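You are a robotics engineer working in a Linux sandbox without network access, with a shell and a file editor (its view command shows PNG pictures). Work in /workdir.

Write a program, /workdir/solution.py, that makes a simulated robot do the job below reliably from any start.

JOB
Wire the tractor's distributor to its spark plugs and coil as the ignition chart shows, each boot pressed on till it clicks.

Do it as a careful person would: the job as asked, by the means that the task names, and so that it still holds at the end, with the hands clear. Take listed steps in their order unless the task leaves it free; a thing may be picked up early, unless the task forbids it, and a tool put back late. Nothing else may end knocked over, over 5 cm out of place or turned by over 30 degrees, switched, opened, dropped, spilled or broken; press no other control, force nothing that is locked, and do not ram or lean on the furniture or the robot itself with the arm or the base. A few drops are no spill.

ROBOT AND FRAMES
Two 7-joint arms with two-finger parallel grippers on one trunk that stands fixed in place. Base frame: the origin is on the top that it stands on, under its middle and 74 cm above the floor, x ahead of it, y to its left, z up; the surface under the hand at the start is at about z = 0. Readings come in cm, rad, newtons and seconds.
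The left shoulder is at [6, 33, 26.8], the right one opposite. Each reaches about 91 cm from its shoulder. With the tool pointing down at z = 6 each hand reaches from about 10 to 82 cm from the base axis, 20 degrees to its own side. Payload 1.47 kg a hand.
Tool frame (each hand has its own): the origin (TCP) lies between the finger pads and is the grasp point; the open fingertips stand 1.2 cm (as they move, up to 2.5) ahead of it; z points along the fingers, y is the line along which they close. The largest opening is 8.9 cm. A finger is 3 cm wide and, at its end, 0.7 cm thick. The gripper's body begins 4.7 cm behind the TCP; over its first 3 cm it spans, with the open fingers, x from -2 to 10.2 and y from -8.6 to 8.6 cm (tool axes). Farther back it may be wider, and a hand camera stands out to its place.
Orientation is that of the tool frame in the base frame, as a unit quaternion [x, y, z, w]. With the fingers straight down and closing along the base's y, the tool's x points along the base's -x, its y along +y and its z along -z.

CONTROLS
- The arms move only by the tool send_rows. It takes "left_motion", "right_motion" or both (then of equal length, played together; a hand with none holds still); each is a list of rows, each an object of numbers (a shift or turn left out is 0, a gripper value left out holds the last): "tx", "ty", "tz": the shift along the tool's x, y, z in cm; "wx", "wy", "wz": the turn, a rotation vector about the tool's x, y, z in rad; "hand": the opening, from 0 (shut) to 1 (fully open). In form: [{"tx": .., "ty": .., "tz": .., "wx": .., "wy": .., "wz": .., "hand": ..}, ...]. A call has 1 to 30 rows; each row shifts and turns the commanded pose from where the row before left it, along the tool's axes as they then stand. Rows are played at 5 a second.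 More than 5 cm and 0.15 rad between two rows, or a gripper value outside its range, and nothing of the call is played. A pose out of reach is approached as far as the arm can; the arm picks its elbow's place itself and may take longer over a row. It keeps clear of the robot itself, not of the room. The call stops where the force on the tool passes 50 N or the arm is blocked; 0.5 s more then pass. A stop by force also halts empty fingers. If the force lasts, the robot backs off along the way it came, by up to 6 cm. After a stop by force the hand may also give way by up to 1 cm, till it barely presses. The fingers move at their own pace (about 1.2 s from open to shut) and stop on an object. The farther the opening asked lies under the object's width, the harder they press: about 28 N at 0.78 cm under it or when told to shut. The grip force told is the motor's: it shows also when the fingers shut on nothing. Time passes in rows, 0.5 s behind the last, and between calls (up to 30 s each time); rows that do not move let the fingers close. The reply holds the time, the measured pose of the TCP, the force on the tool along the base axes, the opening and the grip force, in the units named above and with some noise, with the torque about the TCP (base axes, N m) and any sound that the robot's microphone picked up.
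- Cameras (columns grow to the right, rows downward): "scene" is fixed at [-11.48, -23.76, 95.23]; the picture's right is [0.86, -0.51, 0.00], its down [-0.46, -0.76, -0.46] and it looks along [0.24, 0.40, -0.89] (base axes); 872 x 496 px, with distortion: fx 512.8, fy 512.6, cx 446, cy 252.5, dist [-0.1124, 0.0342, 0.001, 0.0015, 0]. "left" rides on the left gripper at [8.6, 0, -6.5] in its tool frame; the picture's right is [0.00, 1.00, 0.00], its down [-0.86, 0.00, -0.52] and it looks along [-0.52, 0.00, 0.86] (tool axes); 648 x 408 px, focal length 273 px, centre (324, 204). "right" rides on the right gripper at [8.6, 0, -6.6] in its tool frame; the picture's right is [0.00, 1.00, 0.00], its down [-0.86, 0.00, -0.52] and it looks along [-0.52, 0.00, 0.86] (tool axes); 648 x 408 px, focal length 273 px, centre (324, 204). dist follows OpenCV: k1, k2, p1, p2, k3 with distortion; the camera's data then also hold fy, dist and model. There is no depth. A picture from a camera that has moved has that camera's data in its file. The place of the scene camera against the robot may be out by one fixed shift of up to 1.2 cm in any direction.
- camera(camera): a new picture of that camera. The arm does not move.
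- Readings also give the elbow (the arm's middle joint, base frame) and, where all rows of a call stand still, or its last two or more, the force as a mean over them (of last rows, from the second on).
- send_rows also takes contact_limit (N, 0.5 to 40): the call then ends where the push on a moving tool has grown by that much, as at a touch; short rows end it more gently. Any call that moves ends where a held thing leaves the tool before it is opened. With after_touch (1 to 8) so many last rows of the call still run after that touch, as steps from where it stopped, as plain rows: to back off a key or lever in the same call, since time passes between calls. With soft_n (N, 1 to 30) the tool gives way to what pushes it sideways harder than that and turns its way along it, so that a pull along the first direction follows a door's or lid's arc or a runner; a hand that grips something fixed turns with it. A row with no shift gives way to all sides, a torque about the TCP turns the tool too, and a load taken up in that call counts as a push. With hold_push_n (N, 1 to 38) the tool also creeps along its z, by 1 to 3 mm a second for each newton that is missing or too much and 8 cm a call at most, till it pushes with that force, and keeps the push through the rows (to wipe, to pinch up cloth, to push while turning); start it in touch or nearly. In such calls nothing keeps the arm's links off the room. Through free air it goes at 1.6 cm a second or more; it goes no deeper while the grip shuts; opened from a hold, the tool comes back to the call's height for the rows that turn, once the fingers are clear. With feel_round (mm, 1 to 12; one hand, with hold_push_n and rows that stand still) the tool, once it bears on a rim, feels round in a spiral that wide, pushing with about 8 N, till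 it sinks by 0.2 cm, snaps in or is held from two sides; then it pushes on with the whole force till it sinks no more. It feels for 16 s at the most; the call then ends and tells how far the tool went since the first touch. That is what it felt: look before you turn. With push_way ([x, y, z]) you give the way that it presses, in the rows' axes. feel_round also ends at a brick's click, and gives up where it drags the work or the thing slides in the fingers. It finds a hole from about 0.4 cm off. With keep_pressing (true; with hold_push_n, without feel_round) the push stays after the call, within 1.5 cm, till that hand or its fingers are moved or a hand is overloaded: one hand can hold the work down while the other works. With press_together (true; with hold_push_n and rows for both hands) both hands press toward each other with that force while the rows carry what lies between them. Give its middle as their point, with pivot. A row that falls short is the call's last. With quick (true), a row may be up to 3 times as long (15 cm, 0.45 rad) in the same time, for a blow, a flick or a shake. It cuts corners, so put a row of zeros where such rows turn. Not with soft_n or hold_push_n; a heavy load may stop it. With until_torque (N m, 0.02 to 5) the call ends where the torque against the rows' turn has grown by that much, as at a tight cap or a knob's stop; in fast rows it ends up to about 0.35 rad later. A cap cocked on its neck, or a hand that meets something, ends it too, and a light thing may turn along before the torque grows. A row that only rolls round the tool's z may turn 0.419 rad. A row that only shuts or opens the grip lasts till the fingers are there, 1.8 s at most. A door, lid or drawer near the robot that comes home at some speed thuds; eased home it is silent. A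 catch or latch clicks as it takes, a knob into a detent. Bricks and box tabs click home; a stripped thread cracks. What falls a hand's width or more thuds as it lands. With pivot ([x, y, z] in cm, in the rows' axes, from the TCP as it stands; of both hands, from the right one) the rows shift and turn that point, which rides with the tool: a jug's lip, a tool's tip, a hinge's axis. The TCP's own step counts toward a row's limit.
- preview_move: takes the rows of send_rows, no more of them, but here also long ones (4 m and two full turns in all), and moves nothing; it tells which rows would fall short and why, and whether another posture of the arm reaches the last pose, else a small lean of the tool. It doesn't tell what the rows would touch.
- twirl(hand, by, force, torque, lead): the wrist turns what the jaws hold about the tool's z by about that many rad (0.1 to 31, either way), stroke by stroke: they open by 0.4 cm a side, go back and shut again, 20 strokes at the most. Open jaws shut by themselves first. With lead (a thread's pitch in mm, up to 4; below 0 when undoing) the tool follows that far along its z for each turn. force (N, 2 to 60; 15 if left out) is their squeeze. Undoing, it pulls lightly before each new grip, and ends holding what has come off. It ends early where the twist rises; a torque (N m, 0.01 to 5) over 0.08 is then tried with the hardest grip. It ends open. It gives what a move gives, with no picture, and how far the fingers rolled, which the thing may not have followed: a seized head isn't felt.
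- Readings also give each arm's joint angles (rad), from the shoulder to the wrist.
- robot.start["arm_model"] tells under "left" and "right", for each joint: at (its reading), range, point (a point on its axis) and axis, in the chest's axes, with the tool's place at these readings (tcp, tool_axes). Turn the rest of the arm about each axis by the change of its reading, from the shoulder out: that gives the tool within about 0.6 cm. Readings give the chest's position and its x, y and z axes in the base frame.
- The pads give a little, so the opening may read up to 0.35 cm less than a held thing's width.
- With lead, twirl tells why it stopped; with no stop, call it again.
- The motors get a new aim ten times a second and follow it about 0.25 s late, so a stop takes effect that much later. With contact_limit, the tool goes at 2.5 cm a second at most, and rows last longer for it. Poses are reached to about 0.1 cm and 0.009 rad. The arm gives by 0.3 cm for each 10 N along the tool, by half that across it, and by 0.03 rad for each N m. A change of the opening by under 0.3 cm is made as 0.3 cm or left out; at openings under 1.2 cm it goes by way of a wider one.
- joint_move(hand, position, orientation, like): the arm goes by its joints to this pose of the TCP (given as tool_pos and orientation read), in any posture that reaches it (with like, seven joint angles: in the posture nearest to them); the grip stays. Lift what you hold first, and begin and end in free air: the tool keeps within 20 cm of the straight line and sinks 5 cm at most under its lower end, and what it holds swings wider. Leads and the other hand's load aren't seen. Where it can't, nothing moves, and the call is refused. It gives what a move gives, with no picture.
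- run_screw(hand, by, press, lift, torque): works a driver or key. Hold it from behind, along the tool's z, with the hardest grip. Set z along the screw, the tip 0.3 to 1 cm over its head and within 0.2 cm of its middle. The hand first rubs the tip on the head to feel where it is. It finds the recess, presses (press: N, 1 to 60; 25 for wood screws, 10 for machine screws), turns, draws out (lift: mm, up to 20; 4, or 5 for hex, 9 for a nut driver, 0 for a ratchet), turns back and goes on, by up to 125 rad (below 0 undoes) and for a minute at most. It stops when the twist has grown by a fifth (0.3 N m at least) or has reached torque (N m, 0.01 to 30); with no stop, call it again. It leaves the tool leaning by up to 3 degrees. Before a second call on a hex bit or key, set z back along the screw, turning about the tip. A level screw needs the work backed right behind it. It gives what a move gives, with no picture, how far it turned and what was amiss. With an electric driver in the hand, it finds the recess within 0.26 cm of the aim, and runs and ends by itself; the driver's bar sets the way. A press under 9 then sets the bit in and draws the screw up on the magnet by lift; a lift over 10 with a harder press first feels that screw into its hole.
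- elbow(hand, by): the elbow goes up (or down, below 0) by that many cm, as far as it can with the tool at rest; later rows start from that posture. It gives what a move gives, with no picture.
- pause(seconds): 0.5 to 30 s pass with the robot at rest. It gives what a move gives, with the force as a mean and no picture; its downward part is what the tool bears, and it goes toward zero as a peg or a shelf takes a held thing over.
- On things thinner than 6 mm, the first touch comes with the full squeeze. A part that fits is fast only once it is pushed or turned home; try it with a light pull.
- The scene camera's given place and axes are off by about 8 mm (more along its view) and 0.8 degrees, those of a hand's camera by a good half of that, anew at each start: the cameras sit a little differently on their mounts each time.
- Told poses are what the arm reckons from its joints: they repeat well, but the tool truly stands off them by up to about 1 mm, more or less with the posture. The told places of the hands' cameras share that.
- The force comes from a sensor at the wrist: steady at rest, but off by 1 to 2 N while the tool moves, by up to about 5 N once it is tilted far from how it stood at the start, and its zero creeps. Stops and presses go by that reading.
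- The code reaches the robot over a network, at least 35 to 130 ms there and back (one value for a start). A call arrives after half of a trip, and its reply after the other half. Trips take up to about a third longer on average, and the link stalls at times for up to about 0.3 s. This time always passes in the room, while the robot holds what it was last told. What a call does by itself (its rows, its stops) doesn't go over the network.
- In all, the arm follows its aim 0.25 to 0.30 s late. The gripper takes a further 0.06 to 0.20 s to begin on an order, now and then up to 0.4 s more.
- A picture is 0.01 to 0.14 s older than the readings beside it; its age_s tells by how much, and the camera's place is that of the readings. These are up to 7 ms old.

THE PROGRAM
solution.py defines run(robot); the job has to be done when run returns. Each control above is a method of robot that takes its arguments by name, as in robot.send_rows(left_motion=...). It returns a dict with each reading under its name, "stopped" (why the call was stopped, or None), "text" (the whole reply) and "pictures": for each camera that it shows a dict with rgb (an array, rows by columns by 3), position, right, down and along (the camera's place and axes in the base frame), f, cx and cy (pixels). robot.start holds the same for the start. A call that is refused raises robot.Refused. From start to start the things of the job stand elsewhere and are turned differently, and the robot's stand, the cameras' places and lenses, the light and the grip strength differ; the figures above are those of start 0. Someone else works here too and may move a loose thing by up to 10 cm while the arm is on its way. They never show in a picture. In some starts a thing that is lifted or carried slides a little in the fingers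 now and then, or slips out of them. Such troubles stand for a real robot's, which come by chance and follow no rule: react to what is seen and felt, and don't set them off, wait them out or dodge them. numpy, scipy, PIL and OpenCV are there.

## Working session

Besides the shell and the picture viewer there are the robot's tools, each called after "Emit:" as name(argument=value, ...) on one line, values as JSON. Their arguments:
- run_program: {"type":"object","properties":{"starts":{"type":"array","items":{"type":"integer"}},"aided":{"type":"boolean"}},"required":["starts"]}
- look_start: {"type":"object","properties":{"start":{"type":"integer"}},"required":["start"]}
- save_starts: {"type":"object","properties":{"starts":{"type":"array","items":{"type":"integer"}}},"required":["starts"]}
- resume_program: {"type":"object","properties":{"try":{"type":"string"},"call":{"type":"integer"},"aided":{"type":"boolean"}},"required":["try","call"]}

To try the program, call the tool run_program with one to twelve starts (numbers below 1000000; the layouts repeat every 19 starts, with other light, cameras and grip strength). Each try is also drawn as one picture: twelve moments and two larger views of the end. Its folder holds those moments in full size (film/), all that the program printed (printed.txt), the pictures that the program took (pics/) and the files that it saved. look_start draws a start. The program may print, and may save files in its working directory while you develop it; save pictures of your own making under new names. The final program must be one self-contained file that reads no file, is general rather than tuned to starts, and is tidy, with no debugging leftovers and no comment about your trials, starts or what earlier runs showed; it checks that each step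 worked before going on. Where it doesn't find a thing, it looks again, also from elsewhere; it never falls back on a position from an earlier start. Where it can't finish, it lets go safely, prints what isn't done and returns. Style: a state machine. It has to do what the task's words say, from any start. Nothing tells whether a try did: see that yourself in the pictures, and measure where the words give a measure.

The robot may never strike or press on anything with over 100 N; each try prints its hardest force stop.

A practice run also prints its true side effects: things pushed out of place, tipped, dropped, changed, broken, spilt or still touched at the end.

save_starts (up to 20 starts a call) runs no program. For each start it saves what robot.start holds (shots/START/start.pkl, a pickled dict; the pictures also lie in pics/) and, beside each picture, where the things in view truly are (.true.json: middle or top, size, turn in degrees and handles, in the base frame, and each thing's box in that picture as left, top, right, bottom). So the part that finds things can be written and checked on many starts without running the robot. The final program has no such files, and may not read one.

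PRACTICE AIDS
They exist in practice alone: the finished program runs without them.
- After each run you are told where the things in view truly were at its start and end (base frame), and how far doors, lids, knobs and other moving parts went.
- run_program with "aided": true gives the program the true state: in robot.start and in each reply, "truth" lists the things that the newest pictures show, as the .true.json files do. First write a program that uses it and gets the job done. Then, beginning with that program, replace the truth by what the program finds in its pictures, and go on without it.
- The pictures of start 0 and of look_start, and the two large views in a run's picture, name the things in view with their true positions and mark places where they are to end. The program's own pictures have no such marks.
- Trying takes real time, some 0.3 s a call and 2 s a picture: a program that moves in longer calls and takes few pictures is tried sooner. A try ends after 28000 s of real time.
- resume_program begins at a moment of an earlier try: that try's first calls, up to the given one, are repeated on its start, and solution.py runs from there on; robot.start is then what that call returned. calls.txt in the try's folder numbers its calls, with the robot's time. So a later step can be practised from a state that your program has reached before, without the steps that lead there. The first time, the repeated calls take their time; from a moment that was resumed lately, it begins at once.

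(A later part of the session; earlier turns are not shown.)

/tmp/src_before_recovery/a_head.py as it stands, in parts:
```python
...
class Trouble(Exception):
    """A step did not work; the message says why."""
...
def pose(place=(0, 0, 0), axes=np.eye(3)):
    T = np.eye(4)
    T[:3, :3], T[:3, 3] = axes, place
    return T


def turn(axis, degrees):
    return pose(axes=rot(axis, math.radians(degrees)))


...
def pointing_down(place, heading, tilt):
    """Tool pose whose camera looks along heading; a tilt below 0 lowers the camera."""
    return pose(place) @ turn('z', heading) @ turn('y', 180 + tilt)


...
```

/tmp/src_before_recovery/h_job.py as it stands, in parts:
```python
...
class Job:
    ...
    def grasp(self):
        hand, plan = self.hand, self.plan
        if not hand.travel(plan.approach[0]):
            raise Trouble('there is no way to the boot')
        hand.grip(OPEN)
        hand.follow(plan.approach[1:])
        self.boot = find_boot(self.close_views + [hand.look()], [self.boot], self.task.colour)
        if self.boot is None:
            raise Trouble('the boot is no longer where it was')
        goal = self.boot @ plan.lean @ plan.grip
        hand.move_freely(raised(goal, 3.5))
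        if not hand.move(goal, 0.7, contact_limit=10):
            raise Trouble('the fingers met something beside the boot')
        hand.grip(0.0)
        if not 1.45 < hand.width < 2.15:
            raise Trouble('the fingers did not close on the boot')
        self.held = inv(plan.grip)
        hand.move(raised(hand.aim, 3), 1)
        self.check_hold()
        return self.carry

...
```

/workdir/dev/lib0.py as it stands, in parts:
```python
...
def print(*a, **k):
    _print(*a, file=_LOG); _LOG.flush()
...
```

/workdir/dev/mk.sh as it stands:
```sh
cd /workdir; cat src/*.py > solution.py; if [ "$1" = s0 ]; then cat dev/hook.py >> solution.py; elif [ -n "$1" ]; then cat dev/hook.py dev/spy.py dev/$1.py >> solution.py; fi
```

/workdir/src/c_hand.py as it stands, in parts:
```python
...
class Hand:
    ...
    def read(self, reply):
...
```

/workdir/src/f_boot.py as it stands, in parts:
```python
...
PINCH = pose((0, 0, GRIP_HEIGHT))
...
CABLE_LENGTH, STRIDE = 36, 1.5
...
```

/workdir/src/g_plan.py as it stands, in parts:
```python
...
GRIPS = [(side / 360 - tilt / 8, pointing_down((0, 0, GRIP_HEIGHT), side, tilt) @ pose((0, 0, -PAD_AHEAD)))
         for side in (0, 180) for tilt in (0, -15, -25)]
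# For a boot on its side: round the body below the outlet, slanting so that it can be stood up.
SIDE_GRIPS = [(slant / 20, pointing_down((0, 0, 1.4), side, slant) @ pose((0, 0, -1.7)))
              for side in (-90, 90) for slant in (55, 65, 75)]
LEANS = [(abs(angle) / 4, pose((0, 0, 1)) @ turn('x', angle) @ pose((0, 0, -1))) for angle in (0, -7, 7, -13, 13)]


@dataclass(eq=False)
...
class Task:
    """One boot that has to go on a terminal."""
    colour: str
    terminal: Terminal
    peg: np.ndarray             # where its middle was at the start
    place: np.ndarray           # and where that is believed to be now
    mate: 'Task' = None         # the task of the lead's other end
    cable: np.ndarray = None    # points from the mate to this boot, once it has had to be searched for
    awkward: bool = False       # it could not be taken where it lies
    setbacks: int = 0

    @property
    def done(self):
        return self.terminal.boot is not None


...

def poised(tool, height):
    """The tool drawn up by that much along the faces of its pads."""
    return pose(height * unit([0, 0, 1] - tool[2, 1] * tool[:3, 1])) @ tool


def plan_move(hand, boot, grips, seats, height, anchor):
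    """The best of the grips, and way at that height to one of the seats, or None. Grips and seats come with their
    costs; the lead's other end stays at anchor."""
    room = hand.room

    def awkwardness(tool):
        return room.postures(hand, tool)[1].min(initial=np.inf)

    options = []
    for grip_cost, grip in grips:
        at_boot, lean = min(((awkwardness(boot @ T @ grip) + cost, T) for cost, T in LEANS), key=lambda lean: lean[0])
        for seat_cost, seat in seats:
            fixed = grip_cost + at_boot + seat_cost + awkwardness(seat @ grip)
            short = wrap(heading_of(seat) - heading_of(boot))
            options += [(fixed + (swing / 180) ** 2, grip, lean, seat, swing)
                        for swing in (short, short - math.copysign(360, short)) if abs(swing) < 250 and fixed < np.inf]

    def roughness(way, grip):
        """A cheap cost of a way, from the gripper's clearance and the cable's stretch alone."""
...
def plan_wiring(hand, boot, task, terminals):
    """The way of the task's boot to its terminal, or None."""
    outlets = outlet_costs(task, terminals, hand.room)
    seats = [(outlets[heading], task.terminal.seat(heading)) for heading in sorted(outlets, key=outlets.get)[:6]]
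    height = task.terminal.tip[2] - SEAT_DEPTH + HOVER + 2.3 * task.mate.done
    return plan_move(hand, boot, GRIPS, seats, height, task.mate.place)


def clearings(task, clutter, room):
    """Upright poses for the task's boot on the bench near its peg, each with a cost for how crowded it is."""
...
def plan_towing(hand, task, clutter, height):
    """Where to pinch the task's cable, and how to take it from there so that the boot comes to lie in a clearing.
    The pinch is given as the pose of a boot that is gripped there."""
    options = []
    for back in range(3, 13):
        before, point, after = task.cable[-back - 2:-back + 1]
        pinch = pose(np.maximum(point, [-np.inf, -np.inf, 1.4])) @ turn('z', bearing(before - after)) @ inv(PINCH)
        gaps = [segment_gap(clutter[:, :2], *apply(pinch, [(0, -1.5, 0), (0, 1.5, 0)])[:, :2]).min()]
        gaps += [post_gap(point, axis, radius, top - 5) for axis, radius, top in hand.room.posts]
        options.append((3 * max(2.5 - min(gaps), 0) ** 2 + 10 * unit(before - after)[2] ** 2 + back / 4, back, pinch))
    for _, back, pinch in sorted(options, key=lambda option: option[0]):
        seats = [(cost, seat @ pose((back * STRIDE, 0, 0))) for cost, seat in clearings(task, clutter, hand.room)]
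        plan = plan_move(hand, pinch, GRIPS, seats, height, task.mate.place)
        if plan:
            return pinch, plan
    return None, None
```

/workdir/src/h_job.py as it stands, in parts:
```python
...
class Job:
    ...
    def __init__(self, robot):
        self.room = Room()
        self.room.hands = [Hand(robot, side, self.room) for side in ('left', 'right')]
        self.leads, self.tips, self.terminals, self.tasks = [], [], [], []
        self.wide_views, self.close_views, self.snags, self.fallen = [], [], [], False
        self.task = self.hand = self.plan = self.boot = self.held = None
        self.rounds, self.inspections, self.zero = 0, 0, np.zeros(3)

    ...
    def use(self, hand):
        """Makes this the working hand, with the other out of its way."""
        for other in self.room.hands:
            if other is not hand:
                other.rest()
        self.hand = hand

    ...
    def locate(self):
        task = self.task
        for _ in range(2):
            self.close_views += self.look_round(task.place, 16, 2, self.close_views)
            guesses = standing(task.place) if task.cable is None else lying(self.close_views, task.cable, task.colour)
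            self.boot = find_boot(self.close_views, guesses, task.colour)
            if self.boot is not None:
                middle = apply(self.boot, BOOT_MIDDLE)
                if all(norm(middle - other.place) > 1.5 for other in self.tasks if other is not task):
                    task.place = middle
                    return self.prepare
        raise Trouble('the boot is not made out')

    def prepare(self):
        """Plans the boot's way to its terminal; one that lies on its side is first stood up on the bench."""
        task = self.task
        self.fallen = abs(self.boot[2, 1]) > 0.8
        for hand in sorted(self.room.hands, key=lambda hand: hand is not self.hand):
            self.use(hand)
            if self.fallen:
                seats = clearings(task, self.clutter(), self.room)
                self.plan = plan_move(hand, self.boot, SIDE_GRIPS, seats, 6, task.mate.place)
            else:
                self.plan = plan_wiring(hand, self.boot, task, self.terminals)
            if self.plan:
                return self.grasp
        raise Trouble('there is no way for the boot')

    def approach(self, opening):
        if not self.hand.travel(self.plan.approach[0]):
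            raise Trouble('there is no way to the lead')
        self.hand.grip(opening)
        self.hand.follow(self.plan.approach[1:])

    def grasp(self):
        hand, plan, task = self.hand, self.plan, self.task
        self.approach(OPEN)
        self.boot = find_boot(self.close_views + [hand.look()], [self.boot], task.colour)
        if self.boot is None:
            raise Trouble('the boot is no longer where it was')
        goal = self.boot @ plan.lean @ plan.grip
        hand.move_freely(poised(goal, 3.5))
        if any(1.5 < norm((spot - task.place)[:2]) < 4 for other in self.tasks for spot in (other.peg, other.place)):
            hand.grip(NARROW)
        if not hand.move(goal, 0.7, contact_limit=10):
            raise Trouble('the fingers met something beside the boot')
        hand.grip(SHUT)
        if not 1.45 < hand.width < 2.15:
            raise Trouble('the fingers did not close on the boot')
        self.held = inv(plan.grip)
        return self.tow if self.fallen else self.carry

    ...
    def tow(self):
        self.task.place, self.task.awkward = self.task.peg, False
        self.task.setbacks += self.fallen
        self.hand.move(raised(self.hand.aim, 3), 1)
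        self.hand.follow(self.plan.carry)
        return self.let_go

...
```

```bash
cd /workdir && cp -r src /tmp/src_before_roll && python3 - <<'E'
import re
p='src/g_plan.py'; s=open(p).read()
s=s.replace('''# For a boot on its side: round the body below the outlet, slanting so that it can be stood up.
SIDE_GRIPS = [(slant / 20, pointing_down((0, 0, 1.4), side, slant) @ pose((0, 0, -1.7)))
              for side in (-90, 90) for slant in (55, 65, 75)]
''','')
s=s.replace('''for angle in (0, -7, 7, -13, 13)]
''','''for angle in (0, -7, 7, -13, 13)]
MOST_ROLL = 35          # how far the gripper may lean sideways to take something from the bench
''')
s=s.replace('''    awkward: bool = False       # it could not be taken where it lies
''','''    awkward: bool = False       # it could not be taken where it lies
    roll: float = 0             # how far it was seen rolled round its cable
''')
s=s.replace('''def poised(tool''','''def roll_of(T):
    return math.degrees(math.asin(np.clip(T[2, 1], -1, 1)))


def rolled(boot, degrees):
    return boot @ PINCH @ turn('x', degrees) @ inv(PINCH)


def poised(tool''')
s=s.replace('''def plan_move(hand, boot, grips, seats, height, anchor):
    """The best of the grips, and way at that height to one of the seats, or None. Grips and seats come with their
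    costs; the lead's other end stays at anchor."""
    room = hand.room
''','''def plan_move(hand, boot, seats, height, anchor):
    """The best grip, and way at that height to one of the seats, or None. The seats come with their costs; the
    lead's other end stays at anchor."""
    room = hand.room
    leans = [(cost, T) for cost, T in LEANS if abs(roll_of(boot @ T)) < MOST_ROLL]
    if not leans:
        return None
''')
s=s.replace("for grip_cost, grip in grips:","for grip_cost, grip in GRIPS:").replace("+ cost, T) for cost, T in LEANS), key","+ cost, T) for cost, T in leans), key")
s=s.replace("plan_move(hand, boot, GRIPS, seats, height, task.mate.place)","plan_move(hand, boot, seats, height, task.mate.place)")
s=s.replace('''    """Where to pinch the task's cable, and how to take it from there so that the boot comes to lie in a clearing.
    The pinch is given as the pose of a boot that is gripped there."""
    options = []
''','''    """Where to pinch the task's cable, and how to take it from there so that the boot comes to stand in a clearing,
    rolled back toward upright. The pinch is given as the pose of a boot that is gripped there."""
    options, places = [], clearings(task, clutter, hand.room)
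    last = np.clip(task.roll, -45, 45)
    first = np.clip(task.roll - last, -20, 20)
''')
s=s.replace("for back in range(3, 13):","for back in range(2, 13):")
s=s.replace("back / 4, back, pinch))","back / 4, back, rolled(pinch, first)))")
s=s.replace('''        seats = [(cost, seat @ pose((back * STRIDE, 0, 0))) for cost, seat in clearings(task, clutter, hand.room)]
        plan = plan_move(hand, pinch, GRIPS, seats, height, task.mate.place)''','''        seats = [(cost, rolled(seat @ pose((back * STRIDE, 0, 0)), -last)) for cost, seat in places]
        plan = plan_move(hand, pinch, seats, height, task.mate.place)''')
open(p,'w').write(s)
p='src/h_job.py'; s=open(p).read()
s=s.replace("self.wide_views, self.close_views, self.snags, self.fallen = [], [], [], False","self.wide_views, self.close_views, self.snags = [], [], []")
s=s.replace("                    task.place = middle\n","                    task.place, task.roll = middle, roll_of(self.boot)\n")
a=s.index('    def prepare(self):'); b=s.index('    def approach(self')
s=s[:a]+'''    def prepare(self):
        for hand in sorted(self.room.hands, key=lambda hand: hand is not self.hand):
            self.use(hand)
            self.plan = plan_wiring(hand, self.boot, self.task, self.terminals)
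            if self.plan:
                return self.grasp
        raise Trouble('there is no way for the boot')

'''+s[b:]
s=s.replace("return self.tow if self.fallen else self.carry","return self.carry")
s=s.replace("""        self.task.place, self.task.awkward = self.task.peg, False
        self.task.setbacks += self.fallen
""","""        self.task.place, self.task.awkward, self.task.roll = self.task.peg, False, 0
""")
open(p,'w').write(s)
E
python3 dev/mkres.py 035_start78 318 "tower 2" && python3 -c "import solution" && ls runs | tail -8; python3 dev/rec.py 'runs/035*' | cut -c1-260 | head -60
```

```text
033_start73
033_start74
034_start73
035_start75
035_start76
035_start77
035_start78
036_start78
runs/035_start75
 plug 4 frac 0.17 at [ 7.22 -9.12 13.39] PUT_#68 SEAR#73 n23 n24 [true 2.8,-5.9,1.9 y-17.0 t4] f- f+ !prepare:there is no way to the terminal SEAR#103 n23 n24 PINC#115 R:t0 TOW#121 SEAR#130 n24 n23 [true 2.5,-13.3,2.7 y-4.0 t0] f- f- !locate:the boot is not ma
 tower 3 frac 0.82 at [14.4 22.57 17. ] PUT_#238 SEAR#248 n23 n24 [true 36.6,40.7,2.1 y-135.0 t33] f+ L:a15 OK
 tower 2 frac 0.89 at [ 4.32 17.38 17.02] PUT_#359 SEAR#364 n24 n23 [true 7.4,17.0,8.9 y28.0 t60] f- f- !locate:the boot is not made out SEAR#392 n24 n24 PINC#405 L:a0 TOW#412 SEAR#423 n24 n23 [true 36.1,48.4,1.4 y164.0 t96] f+ !prepare:there is no way to the 
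 tower 1 frac 0.45 at [26.56 34.9 16.97] PUT_#546 SEAR#556 n24 n24 [true 31.6,59.7,2.8 y-127.0 t17] f+ L:a25 OK
 the coil !grasp:the fingers met something beside t SEAR#637 n23 n23 [true 1.9,-16.0,2.7 y0.0 t0] f+ R:t15 !grasp:the fingers met something beside t SEAR#669 n24 n23 PINC#682 R:a0 !pinch:the fingers did not close on the c SEAR#698 n24 n23 [true 1.9,-16.0,2.7 y
runs/035_start76
 plug 4 frac 0.00 at [ 1.42 -10.06 8.73] PUT_#67 SEAR#73 n24 n24 [true 1.8,-11.4,2.7 y6.0 t0] f+ R:t0 OK
 plug 3 frac 1.00 at [20.1 15.45 14.95] PUT_#197 SEAR#205 n24 n24 [true 21.8,20.0,8.0 y59.0 t33] f- f- !locate:the boot is not made out SEAR#229 n24 n24 PINC#242 L:a0 !pinch:the fingers did not close on the c SEAR#257 n24 n24 [true 21.8,20.0,8.0 y59.0 t33] f- 
 tower 2 frac 0.00 at [33.37 53.42 8.77] PUT_#335 SEAR#342 n23 n24 [true 34.7,51.7,2.9 y-122.0 t24] f- f- !locate:the boot is not made out SEAR#372 n24 n24 PINC#385 L:a0 TOW#392 SEAR#404 n24 n24 [true 37.2,50.1,2.7 y-127.0 t28] f- f+ L:t15 OK
 plug 1 frac 1.00 at [20.03 33.46 14.99] PUT_#485 SEAR#490 n23 n24 [true 15.9,34.5,4.9 y55.0 t36] f+ !prepare:there is no way to the terminal SEAR#507 n23 n24 PINC#522 L:t0 !pinch:the fingers did not close on the c SEAR#538 n24 n24 [true 15.9,34.5,4.9 y55.0 t3
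 the centre tower frac 0.22 at [26.98 -7.32 17.11] PUT_#615 SEAR#622 n24 n24 [true 36.8,-9.9,2.2 y165.0 t26] f+ R:t25 OK
 plug 3 !pinch:the fingers did not close on the c SEAR#704 n24 n24 [true 21.8,19.9,8.0 y59.0 t33] f- f- !locate:the boot is not made out SEAR#737 n24 n24 PINC#750 L:a0 !pinch:the fingers did not close on the c SEAR#766 n24 n24 [true 21.8,19.9,8.0 y60.0 t33] f-
 plug 3 !pinch:the fingers did not close on the c INSP#1054
runs/035_start77
 tower 4 frac 0.50 at [19.98 5.58 17.12] PUT_#110 SEAR#115 n24 n24 [true 34.1,-18.9,2.7 y121.0 t22] f+ R:t15 OK
 tower 3 frac 0.82 at [13.31 23.8 17.14] PUT_#220 SEAR#231 n23 n24 [true 35.6,41.6,2.1 y-129.0 t31] f+ L:a15 OK
 the centre tower frac 0.44 at [20.38 1.84 17.21] PUT_#487 SEAR#493 n24 n24 [true 35.7,-12.3,2.2 y155.0 t25] f+ R:t25 !grasp:the fingers met something beside t SEAR#529 n24 n24 PINC#541 R:a0 TOW#546 SEAR#553 n24 n24 [true 36.0,-12.3,2.2 y153.0 t25] f+ R:t25 !g
runs/035_start78
 tower 3 frac 0.11 at [33.44 40.78 15.14] PUT_#182 SEAR#193 n23 n24 [true 38.0,40.5,2.1 y-133.0 t30] f+ L:a25 OK
 tower 2 frac 0.78 at [13.07 17.74 17.13] PUT_#304 SEAR#318 n24 n24 [true 30.5,50.6,1.4 y-48.0 t80] f+ !prepare:there is no way to the terminal SEAR#341 n24 n24 PINC#354 L:a0 TOW#361 SEAR#369 n24 n24 [true 30.2,50.3,1.4 y-47.0 t82] f+ !prepare:there is no way 
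 the coil frac 0.00 at [ 1.56 -16.11 8.74] PUT_#540 SEAR#548 n24 n23 [true 1.6,-17.8,2.7 y6.0 t0] f+ R:t0 OK
 tower 2 !prepare:there is no way to the terminal SEAR#691 n24 n24 PINC#704 L:a0 TOW#712 SEAR#720 n24 n24 [true 30.7,49.9,1.3 y-19.0 t90] f+ !prepare:there is no way to the terminal SEAR#743 n24 n24 PINC#756 L:a0 TOW#763 SEAR#771 n24 n24 [true 30.7,50.3,1.3 y-
```

```bash
cd /workdir && sed -i 's/for back in range(2, 13):/for back in range(3, 13):/' src/g_plan.py && python3 dev/mkres.py 035_start78 318 "tower 2" && rm -f log.txt
```

```text
(no output)
```

Emit:
resume_program(try="035_start78", call=318, aided=true)

```text
start 78: the program ran to its end; ended at 1042 s after 412 calls; force stops 0; side effects: none; picture: runs/037_start78/film.png
truly, at the start (base frame, cm): orange ignition lead middle [17.5, 59.0, 1.5]; orange lead boot middle [2.0, 59.0, 2.7], turned 0.0 degrees; orange lead boot middle [33.0, 59.0, 2.7], turned 180.0 degrees; orange ignition lead middle [17.5, 53.0, 1.5]; orange lead boot middle [2.0, 53.0, 2.7], turned 0.0 degrees; orange lead boot middle [33.0, 53.0, 2.7], turned 180.0 degrees; orange ignition lead middle [17.5, 47.0, 1.5]; orange lead boot middle [2.0, 47.0, 2.7], turned 0.0 degrees; orange lead boot middle [33.0, 47.0, 2.7], turned 180.0 degrees; orange ignition lead middle [17.5, -10.0, 1.5]; orange lead boot middle [2.0, -10.0, 2.7], turned 0.0 degrees; orange lead boot middle [33.0, -10.0, 2.7], turned -180.0 degrees; blue ignition lead middle [17.5, -16.0, 1.5]; blue lead boot middle [2.0, -16.0, 2.7], turned 0.0 degrees; blue lead boot middle [33.0, -16.0, 2.7], turned -180.0 degrees; ignition chart middle [52.4, 18.1, 13.3], turned -86.0 degrees
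truly, at the end (base frame, cm): orange ignition lead middle [17.5, 59.0, 1.5]; orange lead boot middle [2.0, 59.0, 2.7], turned 0.0 degrees; orange lead boot middle [33.0, 59.0, 2.7], turned 179.0 degrees; orange ignition lead middle [25.4, 38.8, 7.0]; orange lead boot middle [20.4, 25.0, 9.9], turned 64.0 degrees; orange lead boot middle [24.6, 51.5, 1.3], turned -17.0 degrees; orange ignition lead middle [19.1, 26.1, 9.8]; orange lead boot middle [20.4, 16.0, 9.9], turned 68.0 degrees; orange lead boot middle [9.9, 23.1, 9.7], turned 61.0 degrees; orange ignition lead middle [21.6, 8.8, 10.8]; orange lead boot middle [20.5, 6.1, 10.0], turned -52.0 degrees; orange lead boot middle [9.7, 16.9, 9.7], turned -78.0 degrees; blue ignition lead middle [17.5, -16.0, 1.5]; blue lead boot middle [2.0, -16.0, 2.7], turned 0.0 degrees; blue lead boot middle [33.0, -16.0, 2.7], turned -180.0 degrees
prepare tower 2 there is no way for the boot
prepare tower 2 there is no way for the boot
prepare tower 2 there is no way for the boot
prepare tower 2 there is no way for the boot
grasp tower 2 the fingers met something beside the boo
prepare tower 2 there is no way for the boot
prepare tower 2 there is no way for the boot
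prepare tower 2 there is no way for the boot
Not done: there is no boot on tower 2, plug 1, tower 1, the coil, the centre tower. time 1042.1 calls 409
```

```bash
cd /workdir && cut -c1-200 runs/037_start78/log.txt | grep -v "trace.*from \[ *\(2\|20\)\.[0-9]* *-\?[0-9]" | head -120
```

```text
#0 t=0 choose 
#0 t=0 search tower 2
#13 t=456 locate tower 2
     find_boot 4 ('[28.96 49.42  0.88] yaw -49 lean [38. 42.]', array([30.48, 50.52,  1.49]), 'true', ([30.5, 50.6, 1.4], -48.0, 80))
#18 t=460 prepare tower 2
     no plan left
     no plan right
   TROUBLE there is no way for the boot
#18 t=460 withdraw tower 2
#20 t=464 choose tower 2
#20 t=464 search tower 2
#33 t=479 pinch tower 2
     plan left away tilt 0 lean 0 outlet -130 psi -157..-130 mid [37. 41. 17.]
#39 t=495 tow tower 2
#43 t=501 let_go tower 2
   #44 send_rows touch heard None
#44 t=504 withdraw tower 2
   #48 joint_move  heard thud
#48 t=512 choose tower 2
#48 t=512 search tower 2
#61 t=526 locate tower 2
     find_boot 4 ('[35.55 48.07  0.92] yaw -81 lean [52. 19.]', array([37.34, 48.3 ,  1.7 ]), 'true', ([37.3, 48.5, 1.6], -81.0, 74))
#68 t=535 prepare tower 2
     no plan left
     no plan right
   TROUBLE there is no way for the boot
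#71 t=540 withdraw tower 2
#73 t=543 choose tower 2
#73 t=543 search tower 2
#86 t=558 pinch tower 2
     plan left away tilt 0 lean 0 outlet -98 psi 180..262 mid [28. 48. 17.]
#94 t=579 tow tower 2
#99 t=586 let_go tower 2
   #100 send_rows touch heard None
#100 t=588 withdraw tower 2
#107 t=601 choose tower 2
#107 t=601 search tower 2
#121 t=617 locate tower 2
     find_boot 4 ('[25.76 49.48  0.94] yaw -41 lean [36. 44.]', array([27.22, 50.72,  1.35]), 'true', ([27.2, 50.8, 1.3], -40.0, 89))
#126 t=622 prepare tower 2
     no plan left
     no plan right
   TROUBLE there is no way for the boot
#129 t=627 withdraw tower 2
#132 t=630 choose tower 2
#132 t=630 search tower 2
#145 t=646 pinch tower 2
     plan left away tilt 0 lean 0 outlet -130 psi -110..-130 mid [32. 42. 17.]
#152 t=663 tow tower 2
#157 t=669 let_go tower 2
#158 t=673 withdraw tower 2
   #163 joint_move  heard thud
#165 t=684 choose tower 2
#165 t=684 search tower 2
#178 t=698 locate tower 2
     find_boot 4 ('[37.53 46.96  0.98] yaw -71 lean [50. 26.]', array([39.31, 47.5 ,  1.6 ]), 'true', ([39.3, 47.6, 1.5], -71.0, 82))
#184 t=706 prepare tower 2
     no plan left
     no plan right
   TROUBLE there is no way for the boot
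#187 t=712 withdraw tower 2
#189 t=715 choose tower 2
#189 t=715 search tower 2
#202 t=730 pinch tower 2
     plan left away tilt 0 lean 0 outlet -122 psi -165..-122 mid [36. 46. 14.]
#208 t=746 tow tower 2
#212 t=752 let_go tower 2
   #213 send_rows touch heard None
#213 t=755 withdraw tower 2
#217 t=764 choose tower 2
#217 t=764 search tower 2
#230 t=778 locate tower 2
     find_boot 4 ('[35.94 47.96  0.99] yaw -67 lean [40. 37.]', array([37.41, 48.89,  1.9 ]), 'true', ([37.4, 49.0, 1.8], -68.0, 72))
#235 t=785 prepare tower 2
     plan left toward tilt 25 lean 7 outlet -30 psi 81..150 mid [20. 26. 19.]
#235 t=785 grasp tower 2
     find_boot 5 ('[35.96 47.97  0.97] yaw -67 lean [40. 37.]', array([37.42, 48.9 ,  1.9 ]), 'true', ([37.4, 49.0, 1.8], -68.0, 72))
   #242 send_rows touch heard None
   TROUBLE the fingers met something beside the boot
#242 t=799 withdraw tower 2
#246 t=806 choose tower 2
#246 t=806 search tower 2
#259 t=821 pinch tower 2
     plan left away tilt 0 lean 0 outlet -98 psi -150..-98 mid [29. 49. 17.]
#266 t=838 tow tower 2
#270 t=844 let_go tower 2
   #271 send_rows touch heard None
#271 t=846 withdraw tower 2
#277 t=856 choose tower 2
#277 t=856 search tower 2
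#290 t=871 locate tower 2
     find_boot 4 ('[27.37 50.07  0.96] yaw -34 lean [30. 48.]', array([28.67, 51.47,  1.38]), 'true', ([28.6, 51.6, 1.3], -34.0, 88))
#295 t=876 prepare tower 2
     no plan left
     no plan right
   TROUBLE there is no way for the boot
#298 t=881 withdraw tower 2
#300 t=883 choose tower 2
#300 t=883 search tower 2
#313 t=900 pinch tower 2
     plan left away tilt 25 lean 0 outlet -98 psi -90..-116 mid [25. 44. 14.]
#320 t=916 tow tower 2
#323 t=920 let_go tower 2
#324 t=924 withdraw tower 2
#329 t=931 choose tower 2
#329 t=931 search tower 2
#341 t=944 locate tower 2
     find_boot 4 ('[27.09 50.    0.94] yaw -37 lean [34. 46.]', array([28.49, 51.32,  1.32]), 'true', ([28.5, 51.4, 1.3], -37.0, 90))
#347 t=950 prepare tower 2
     no plan left
     no plan right
   TROUBLE there is no way for the boot
#350 t=954 withdraw tower 2
#353 t=958 choose tower 2
#353 t=958 search tower 2
#366 t=972 pinch tower 2
     plan left away tilt 0 lean 0 outlet -98 psi -134..-98 mid [26. 51. 15.]
   #367 DEVIATED [-2.37  1.03  1.87  1.85 -1.08  0.24 -1.12] [-1.88  0.38  0.8   1.33 -2.03 -0.69  0.47]
   #368 DEVIATED [-0.43  0.22 -0.42  1.85  0.33 -0.93 -0.71] [-0.52 -0.09 -0.34  1.81 -2.8   0.63  2.25]
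#375 t=997 tow tower 2
```

```bash
cd /workdir && ls runs/037_start78 runs/037_start78/film | head -40; ls runs/037_start78/pics | wc -l; ls runs/037_start78/pics | head -30
```

```text
runs/037_start78:
calls.txt
dumps.pkl
film
film.png
log.txt
pics
printed.txt
search.pkl
solution.py

runs/037_start78/film:
00_436s.png
01_485s.png
02_512s.png
03_569s.png
04_601s.png
05_666s.png
06_702s.png
07_780s.png
08_826s.png
09_918s.png
10_969s.png
11_1042s.png
218
362_left.json
362_left.png
363_right.json
363_right.png
367_left.json
367_left.png
369_left.json
369_left.png
371_left.json
371_left.png
373_left.json
373_left.png
375_left.json
375_left.png
377_left.json
377_left.png
380_left.json
380_left.png
383_left.json
383_left.png
388_left.json
388_left.png
390_left.json
390_left.png
392_left.json
392_left.png
394_left.json
394_left.png
396_left.json
396_left.png
```

View /workdir/runs/037_start78/film.png

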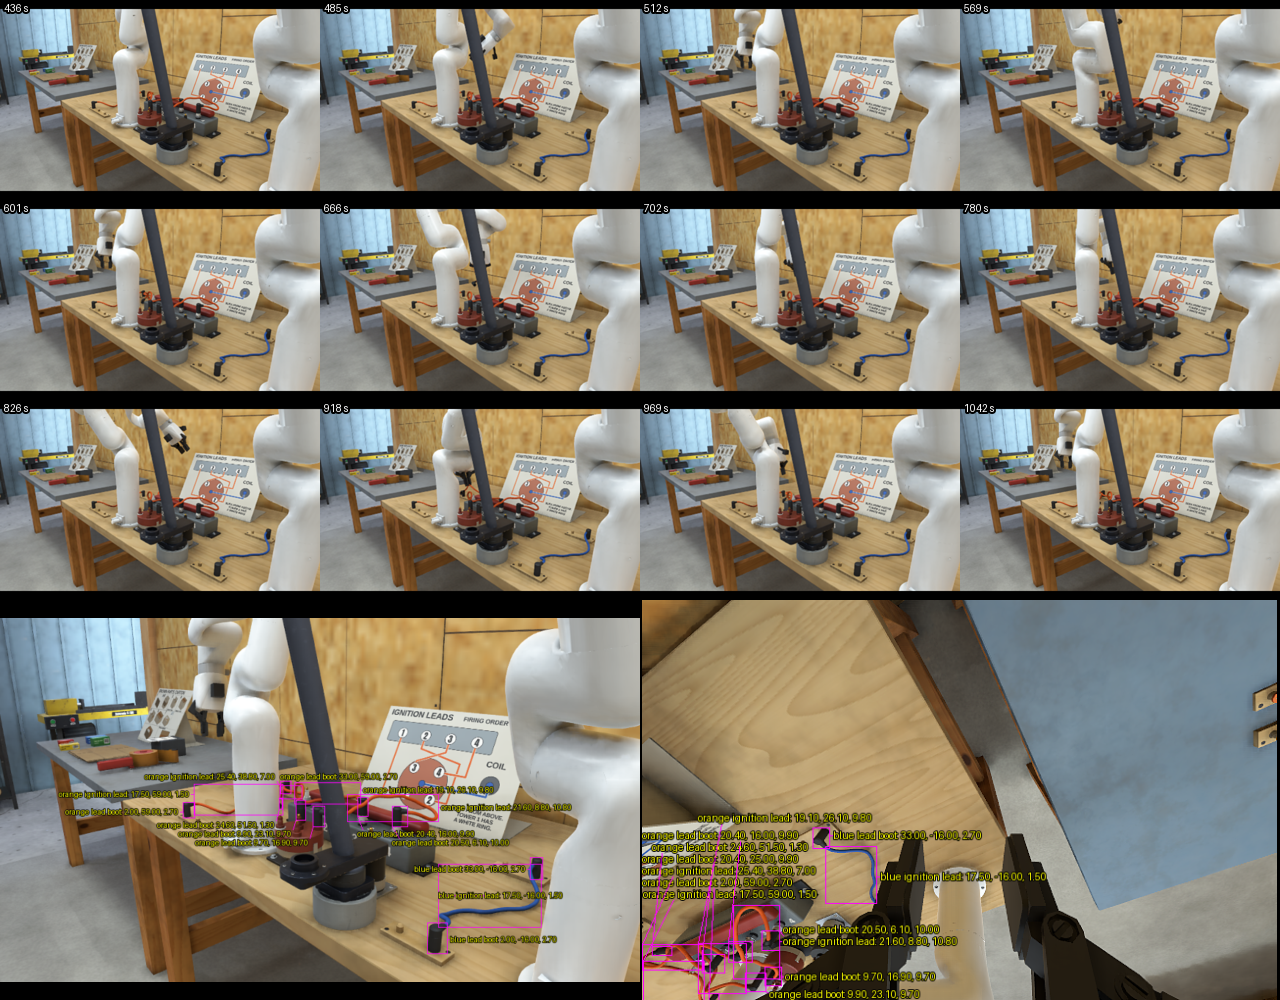

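```bash
cd /workdir && python3 - <<'E'
import cv2, glob, numpy as np
fs=sorted(glob.glob('runs/037_start78/pics/*_left.png'))
sel=[f for f in fs][1:5]+[f for f in fs][17:19]
print(sel)
ims=[cv2.imread(f) for f in sel]
cv2.imwrite('v/a.png',np.vstack([np.hstack(ims[i:i+2]) for i in (0,2,4)]))
E
```

```text
['runs/037_start78/pics/367_left.png', 'runs/037_start78/pics/369_left.png', 'runs/037_start78/pics/371_left.png', 'runs/037_start78/pics/373_left.png', 'runs/037_start78/pics/422_left.png', 'runs/037_start78/pics/424_left.png']
```

View /workdir/v/a.png

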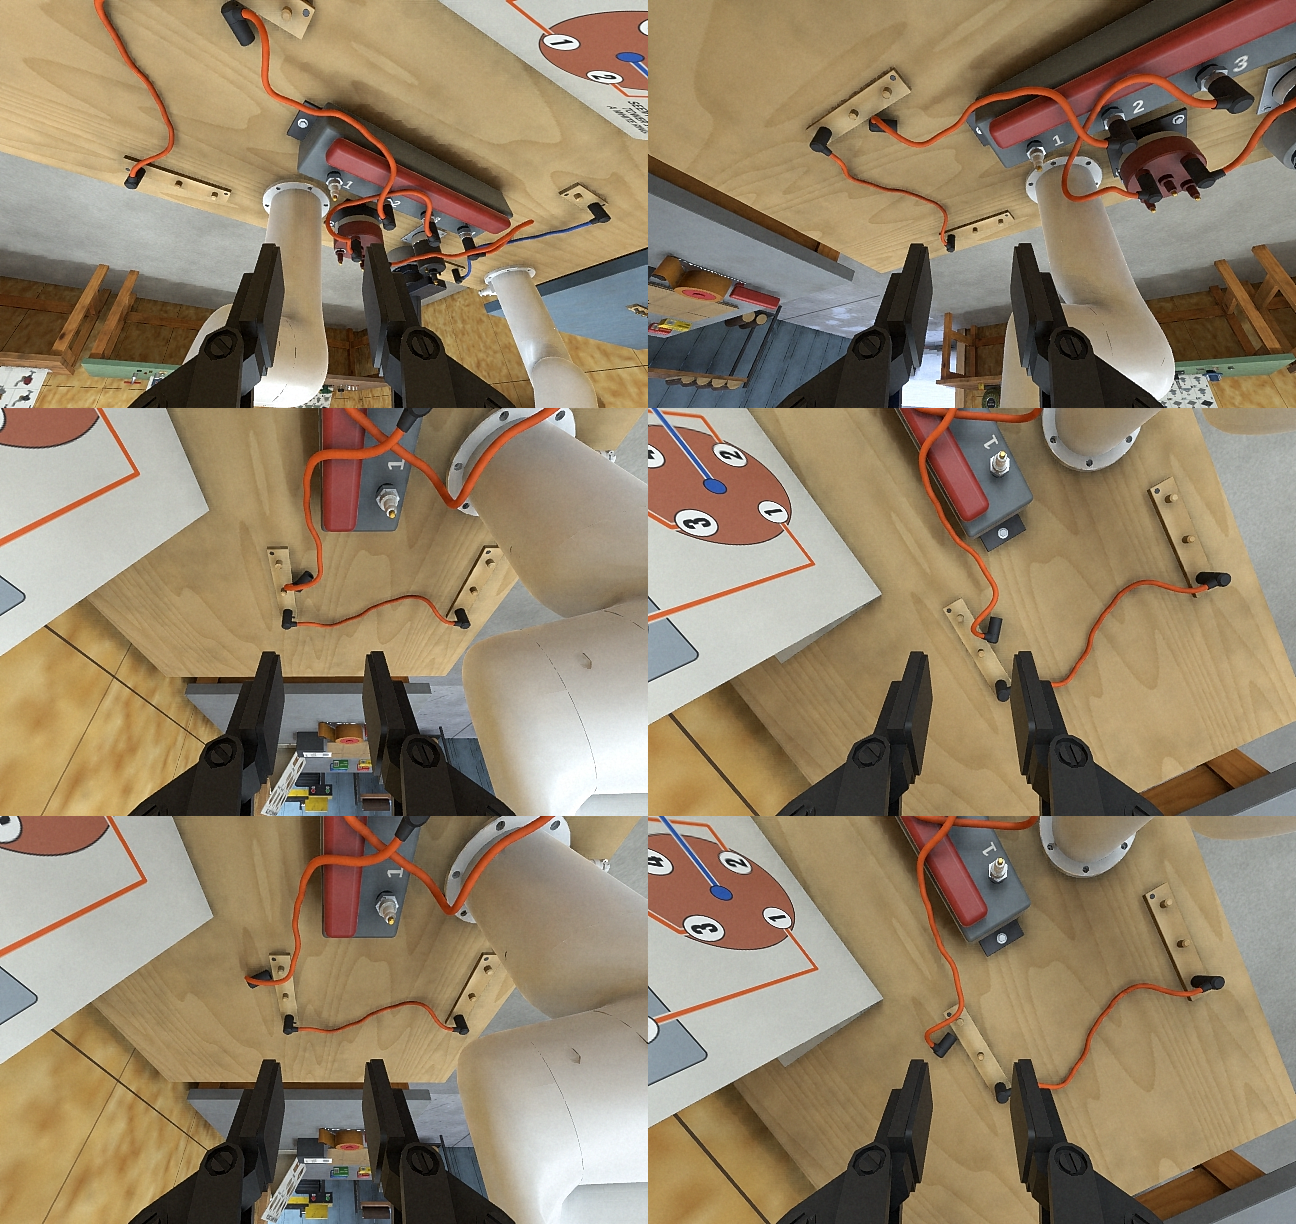

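```bash
cd /workdir && python3 - <<'E'
p='src/g_plan.py'; s=open(p).read()
s=s.replace('''    roll: float = 0             # how far it was seen rolled round its cable
''','')
a=s.index('def roll_of(T):'); b=s.index('def poised(tool')
s=s[:a]+s[b:]
s=s.replace("if abs(roll_of(boot @ T)) < MOST_ROLL]","if abs((boot @ T)[2, 1]) < math.sin(math.radians(MOST_ROLL))]")
s=s.replace('''so that the boot comes to stand in a clearing,
    rolled back toward upright. The pinch is given as the pose of a boot that is gripped there."""
    options, places = [], clearings(task, clutter, hand.room)
    last = np.clip(task.roll, -45, 45)
    first = np.clip(task.roll - last, -20, 20)
''','''so that the boot comes to lie in a clearing.
    The pinch is given as the pose of a boot that is gripped there."""
    options, places = [], clearings(task, clutter, hand.room)
''')
s=s.replace("back / 4, back, rolled(pinch, first)))","back / 4, back, pinch))")
s=s.replace("rolled(seat @ pose((back * STRIDE, 0, 0)), -last))","seat @ pose((back * STRIDE, 0, 0)))")
open(p,'w').write(s)
p='src/h_job.py'; s=open(p).read()
s=s.replace("task.place, task.roll = middle, roll_of(self.boot)","task.place = middle")
s=s.replace("self.task.place, self.task.awkward, self.task.roll = self.task.peg, False, 0","self.task.place, self.task.awkward = self.task.peg, False")
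open(p,'w').write(s)
E
diff /tmp/src_before_roll/g_plan.py src/g_plan.py; sh dev/mk.sh s2; python3 -c "import solution"; rm -f log.txt
```

```text
8,10d7
< # For a boot on its side: round the body below the outlet, slanting so that it can be stood up.
< SIDE_GRIPS = [(slant / 20, pointing_down((0, 0, 1.4), side, slant) @ pose((0, 0, -1.7)))
<               for side in (-90, 90) for slant in (55, 65, 75)]
11a9
> MOST_ROLL = 35          # how far the gripper may lean sideways to take something from the bench
94,96c92,94
< def plan_move(hand, boot, grips, seats, height, anchor):
<     """The best of the grips, and way at that height to one of the seats, or None. Grips and seats come with their
<     costs; the lead's other end stays at anchor."""
---
> def plan_move(hand, boot, seats, height, anchor):
>     """The best grip, and way at that height to one of the seats, or None. The seats come with their costs; the
>     lead's other end stays at anchor."""
97a96,98
>     leans = [(cost, T) for cost, T in LEANS if abs((boot @ T)[2, 1]) < math.sin(math.radians(MOST_ROLL))]
>     if not leans:
>         return None
103,104c104,105
<     for grip_cost, grip in grips:
<         at_boot, lean = min(((awkwardness(boot @ T @ grip) + cost, T) for cost, T in LEANS), key=lambda lean: lean[0])
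---
>     for grip_cost, grip in GRIPS:
>         at_boot, lean = min(((awkwardness(boot @ T @ grip) + cost, T) for cost, T in leans), key=lambda lean: lean[0])
142c143
<     return plan_move(hand, boot, GRIPS, seats, height, task.mate.place)
---
>     return plan_move(hand, boot, seats, height, task.mate.place)
161c162
<     options = []
---
>     options, places = [], clearings(task, clutter, hand.room)
169,170c170,171
<         seats = [(cost, seat @ pose((back * STRIDE, 0, 0))) for cost, seat in clearings(task, clutter, hand.room)]
<         plan = plan_move(hand, pinch, GRIPS, seats, height, task.mate.place)
---
>         seats = [(cost, seat @ pose((back * STRIDE, 0, 0))) for cost, seat in places]
>         plan = plan_move(hand, pinch, seats, height, task.mate.place)
```

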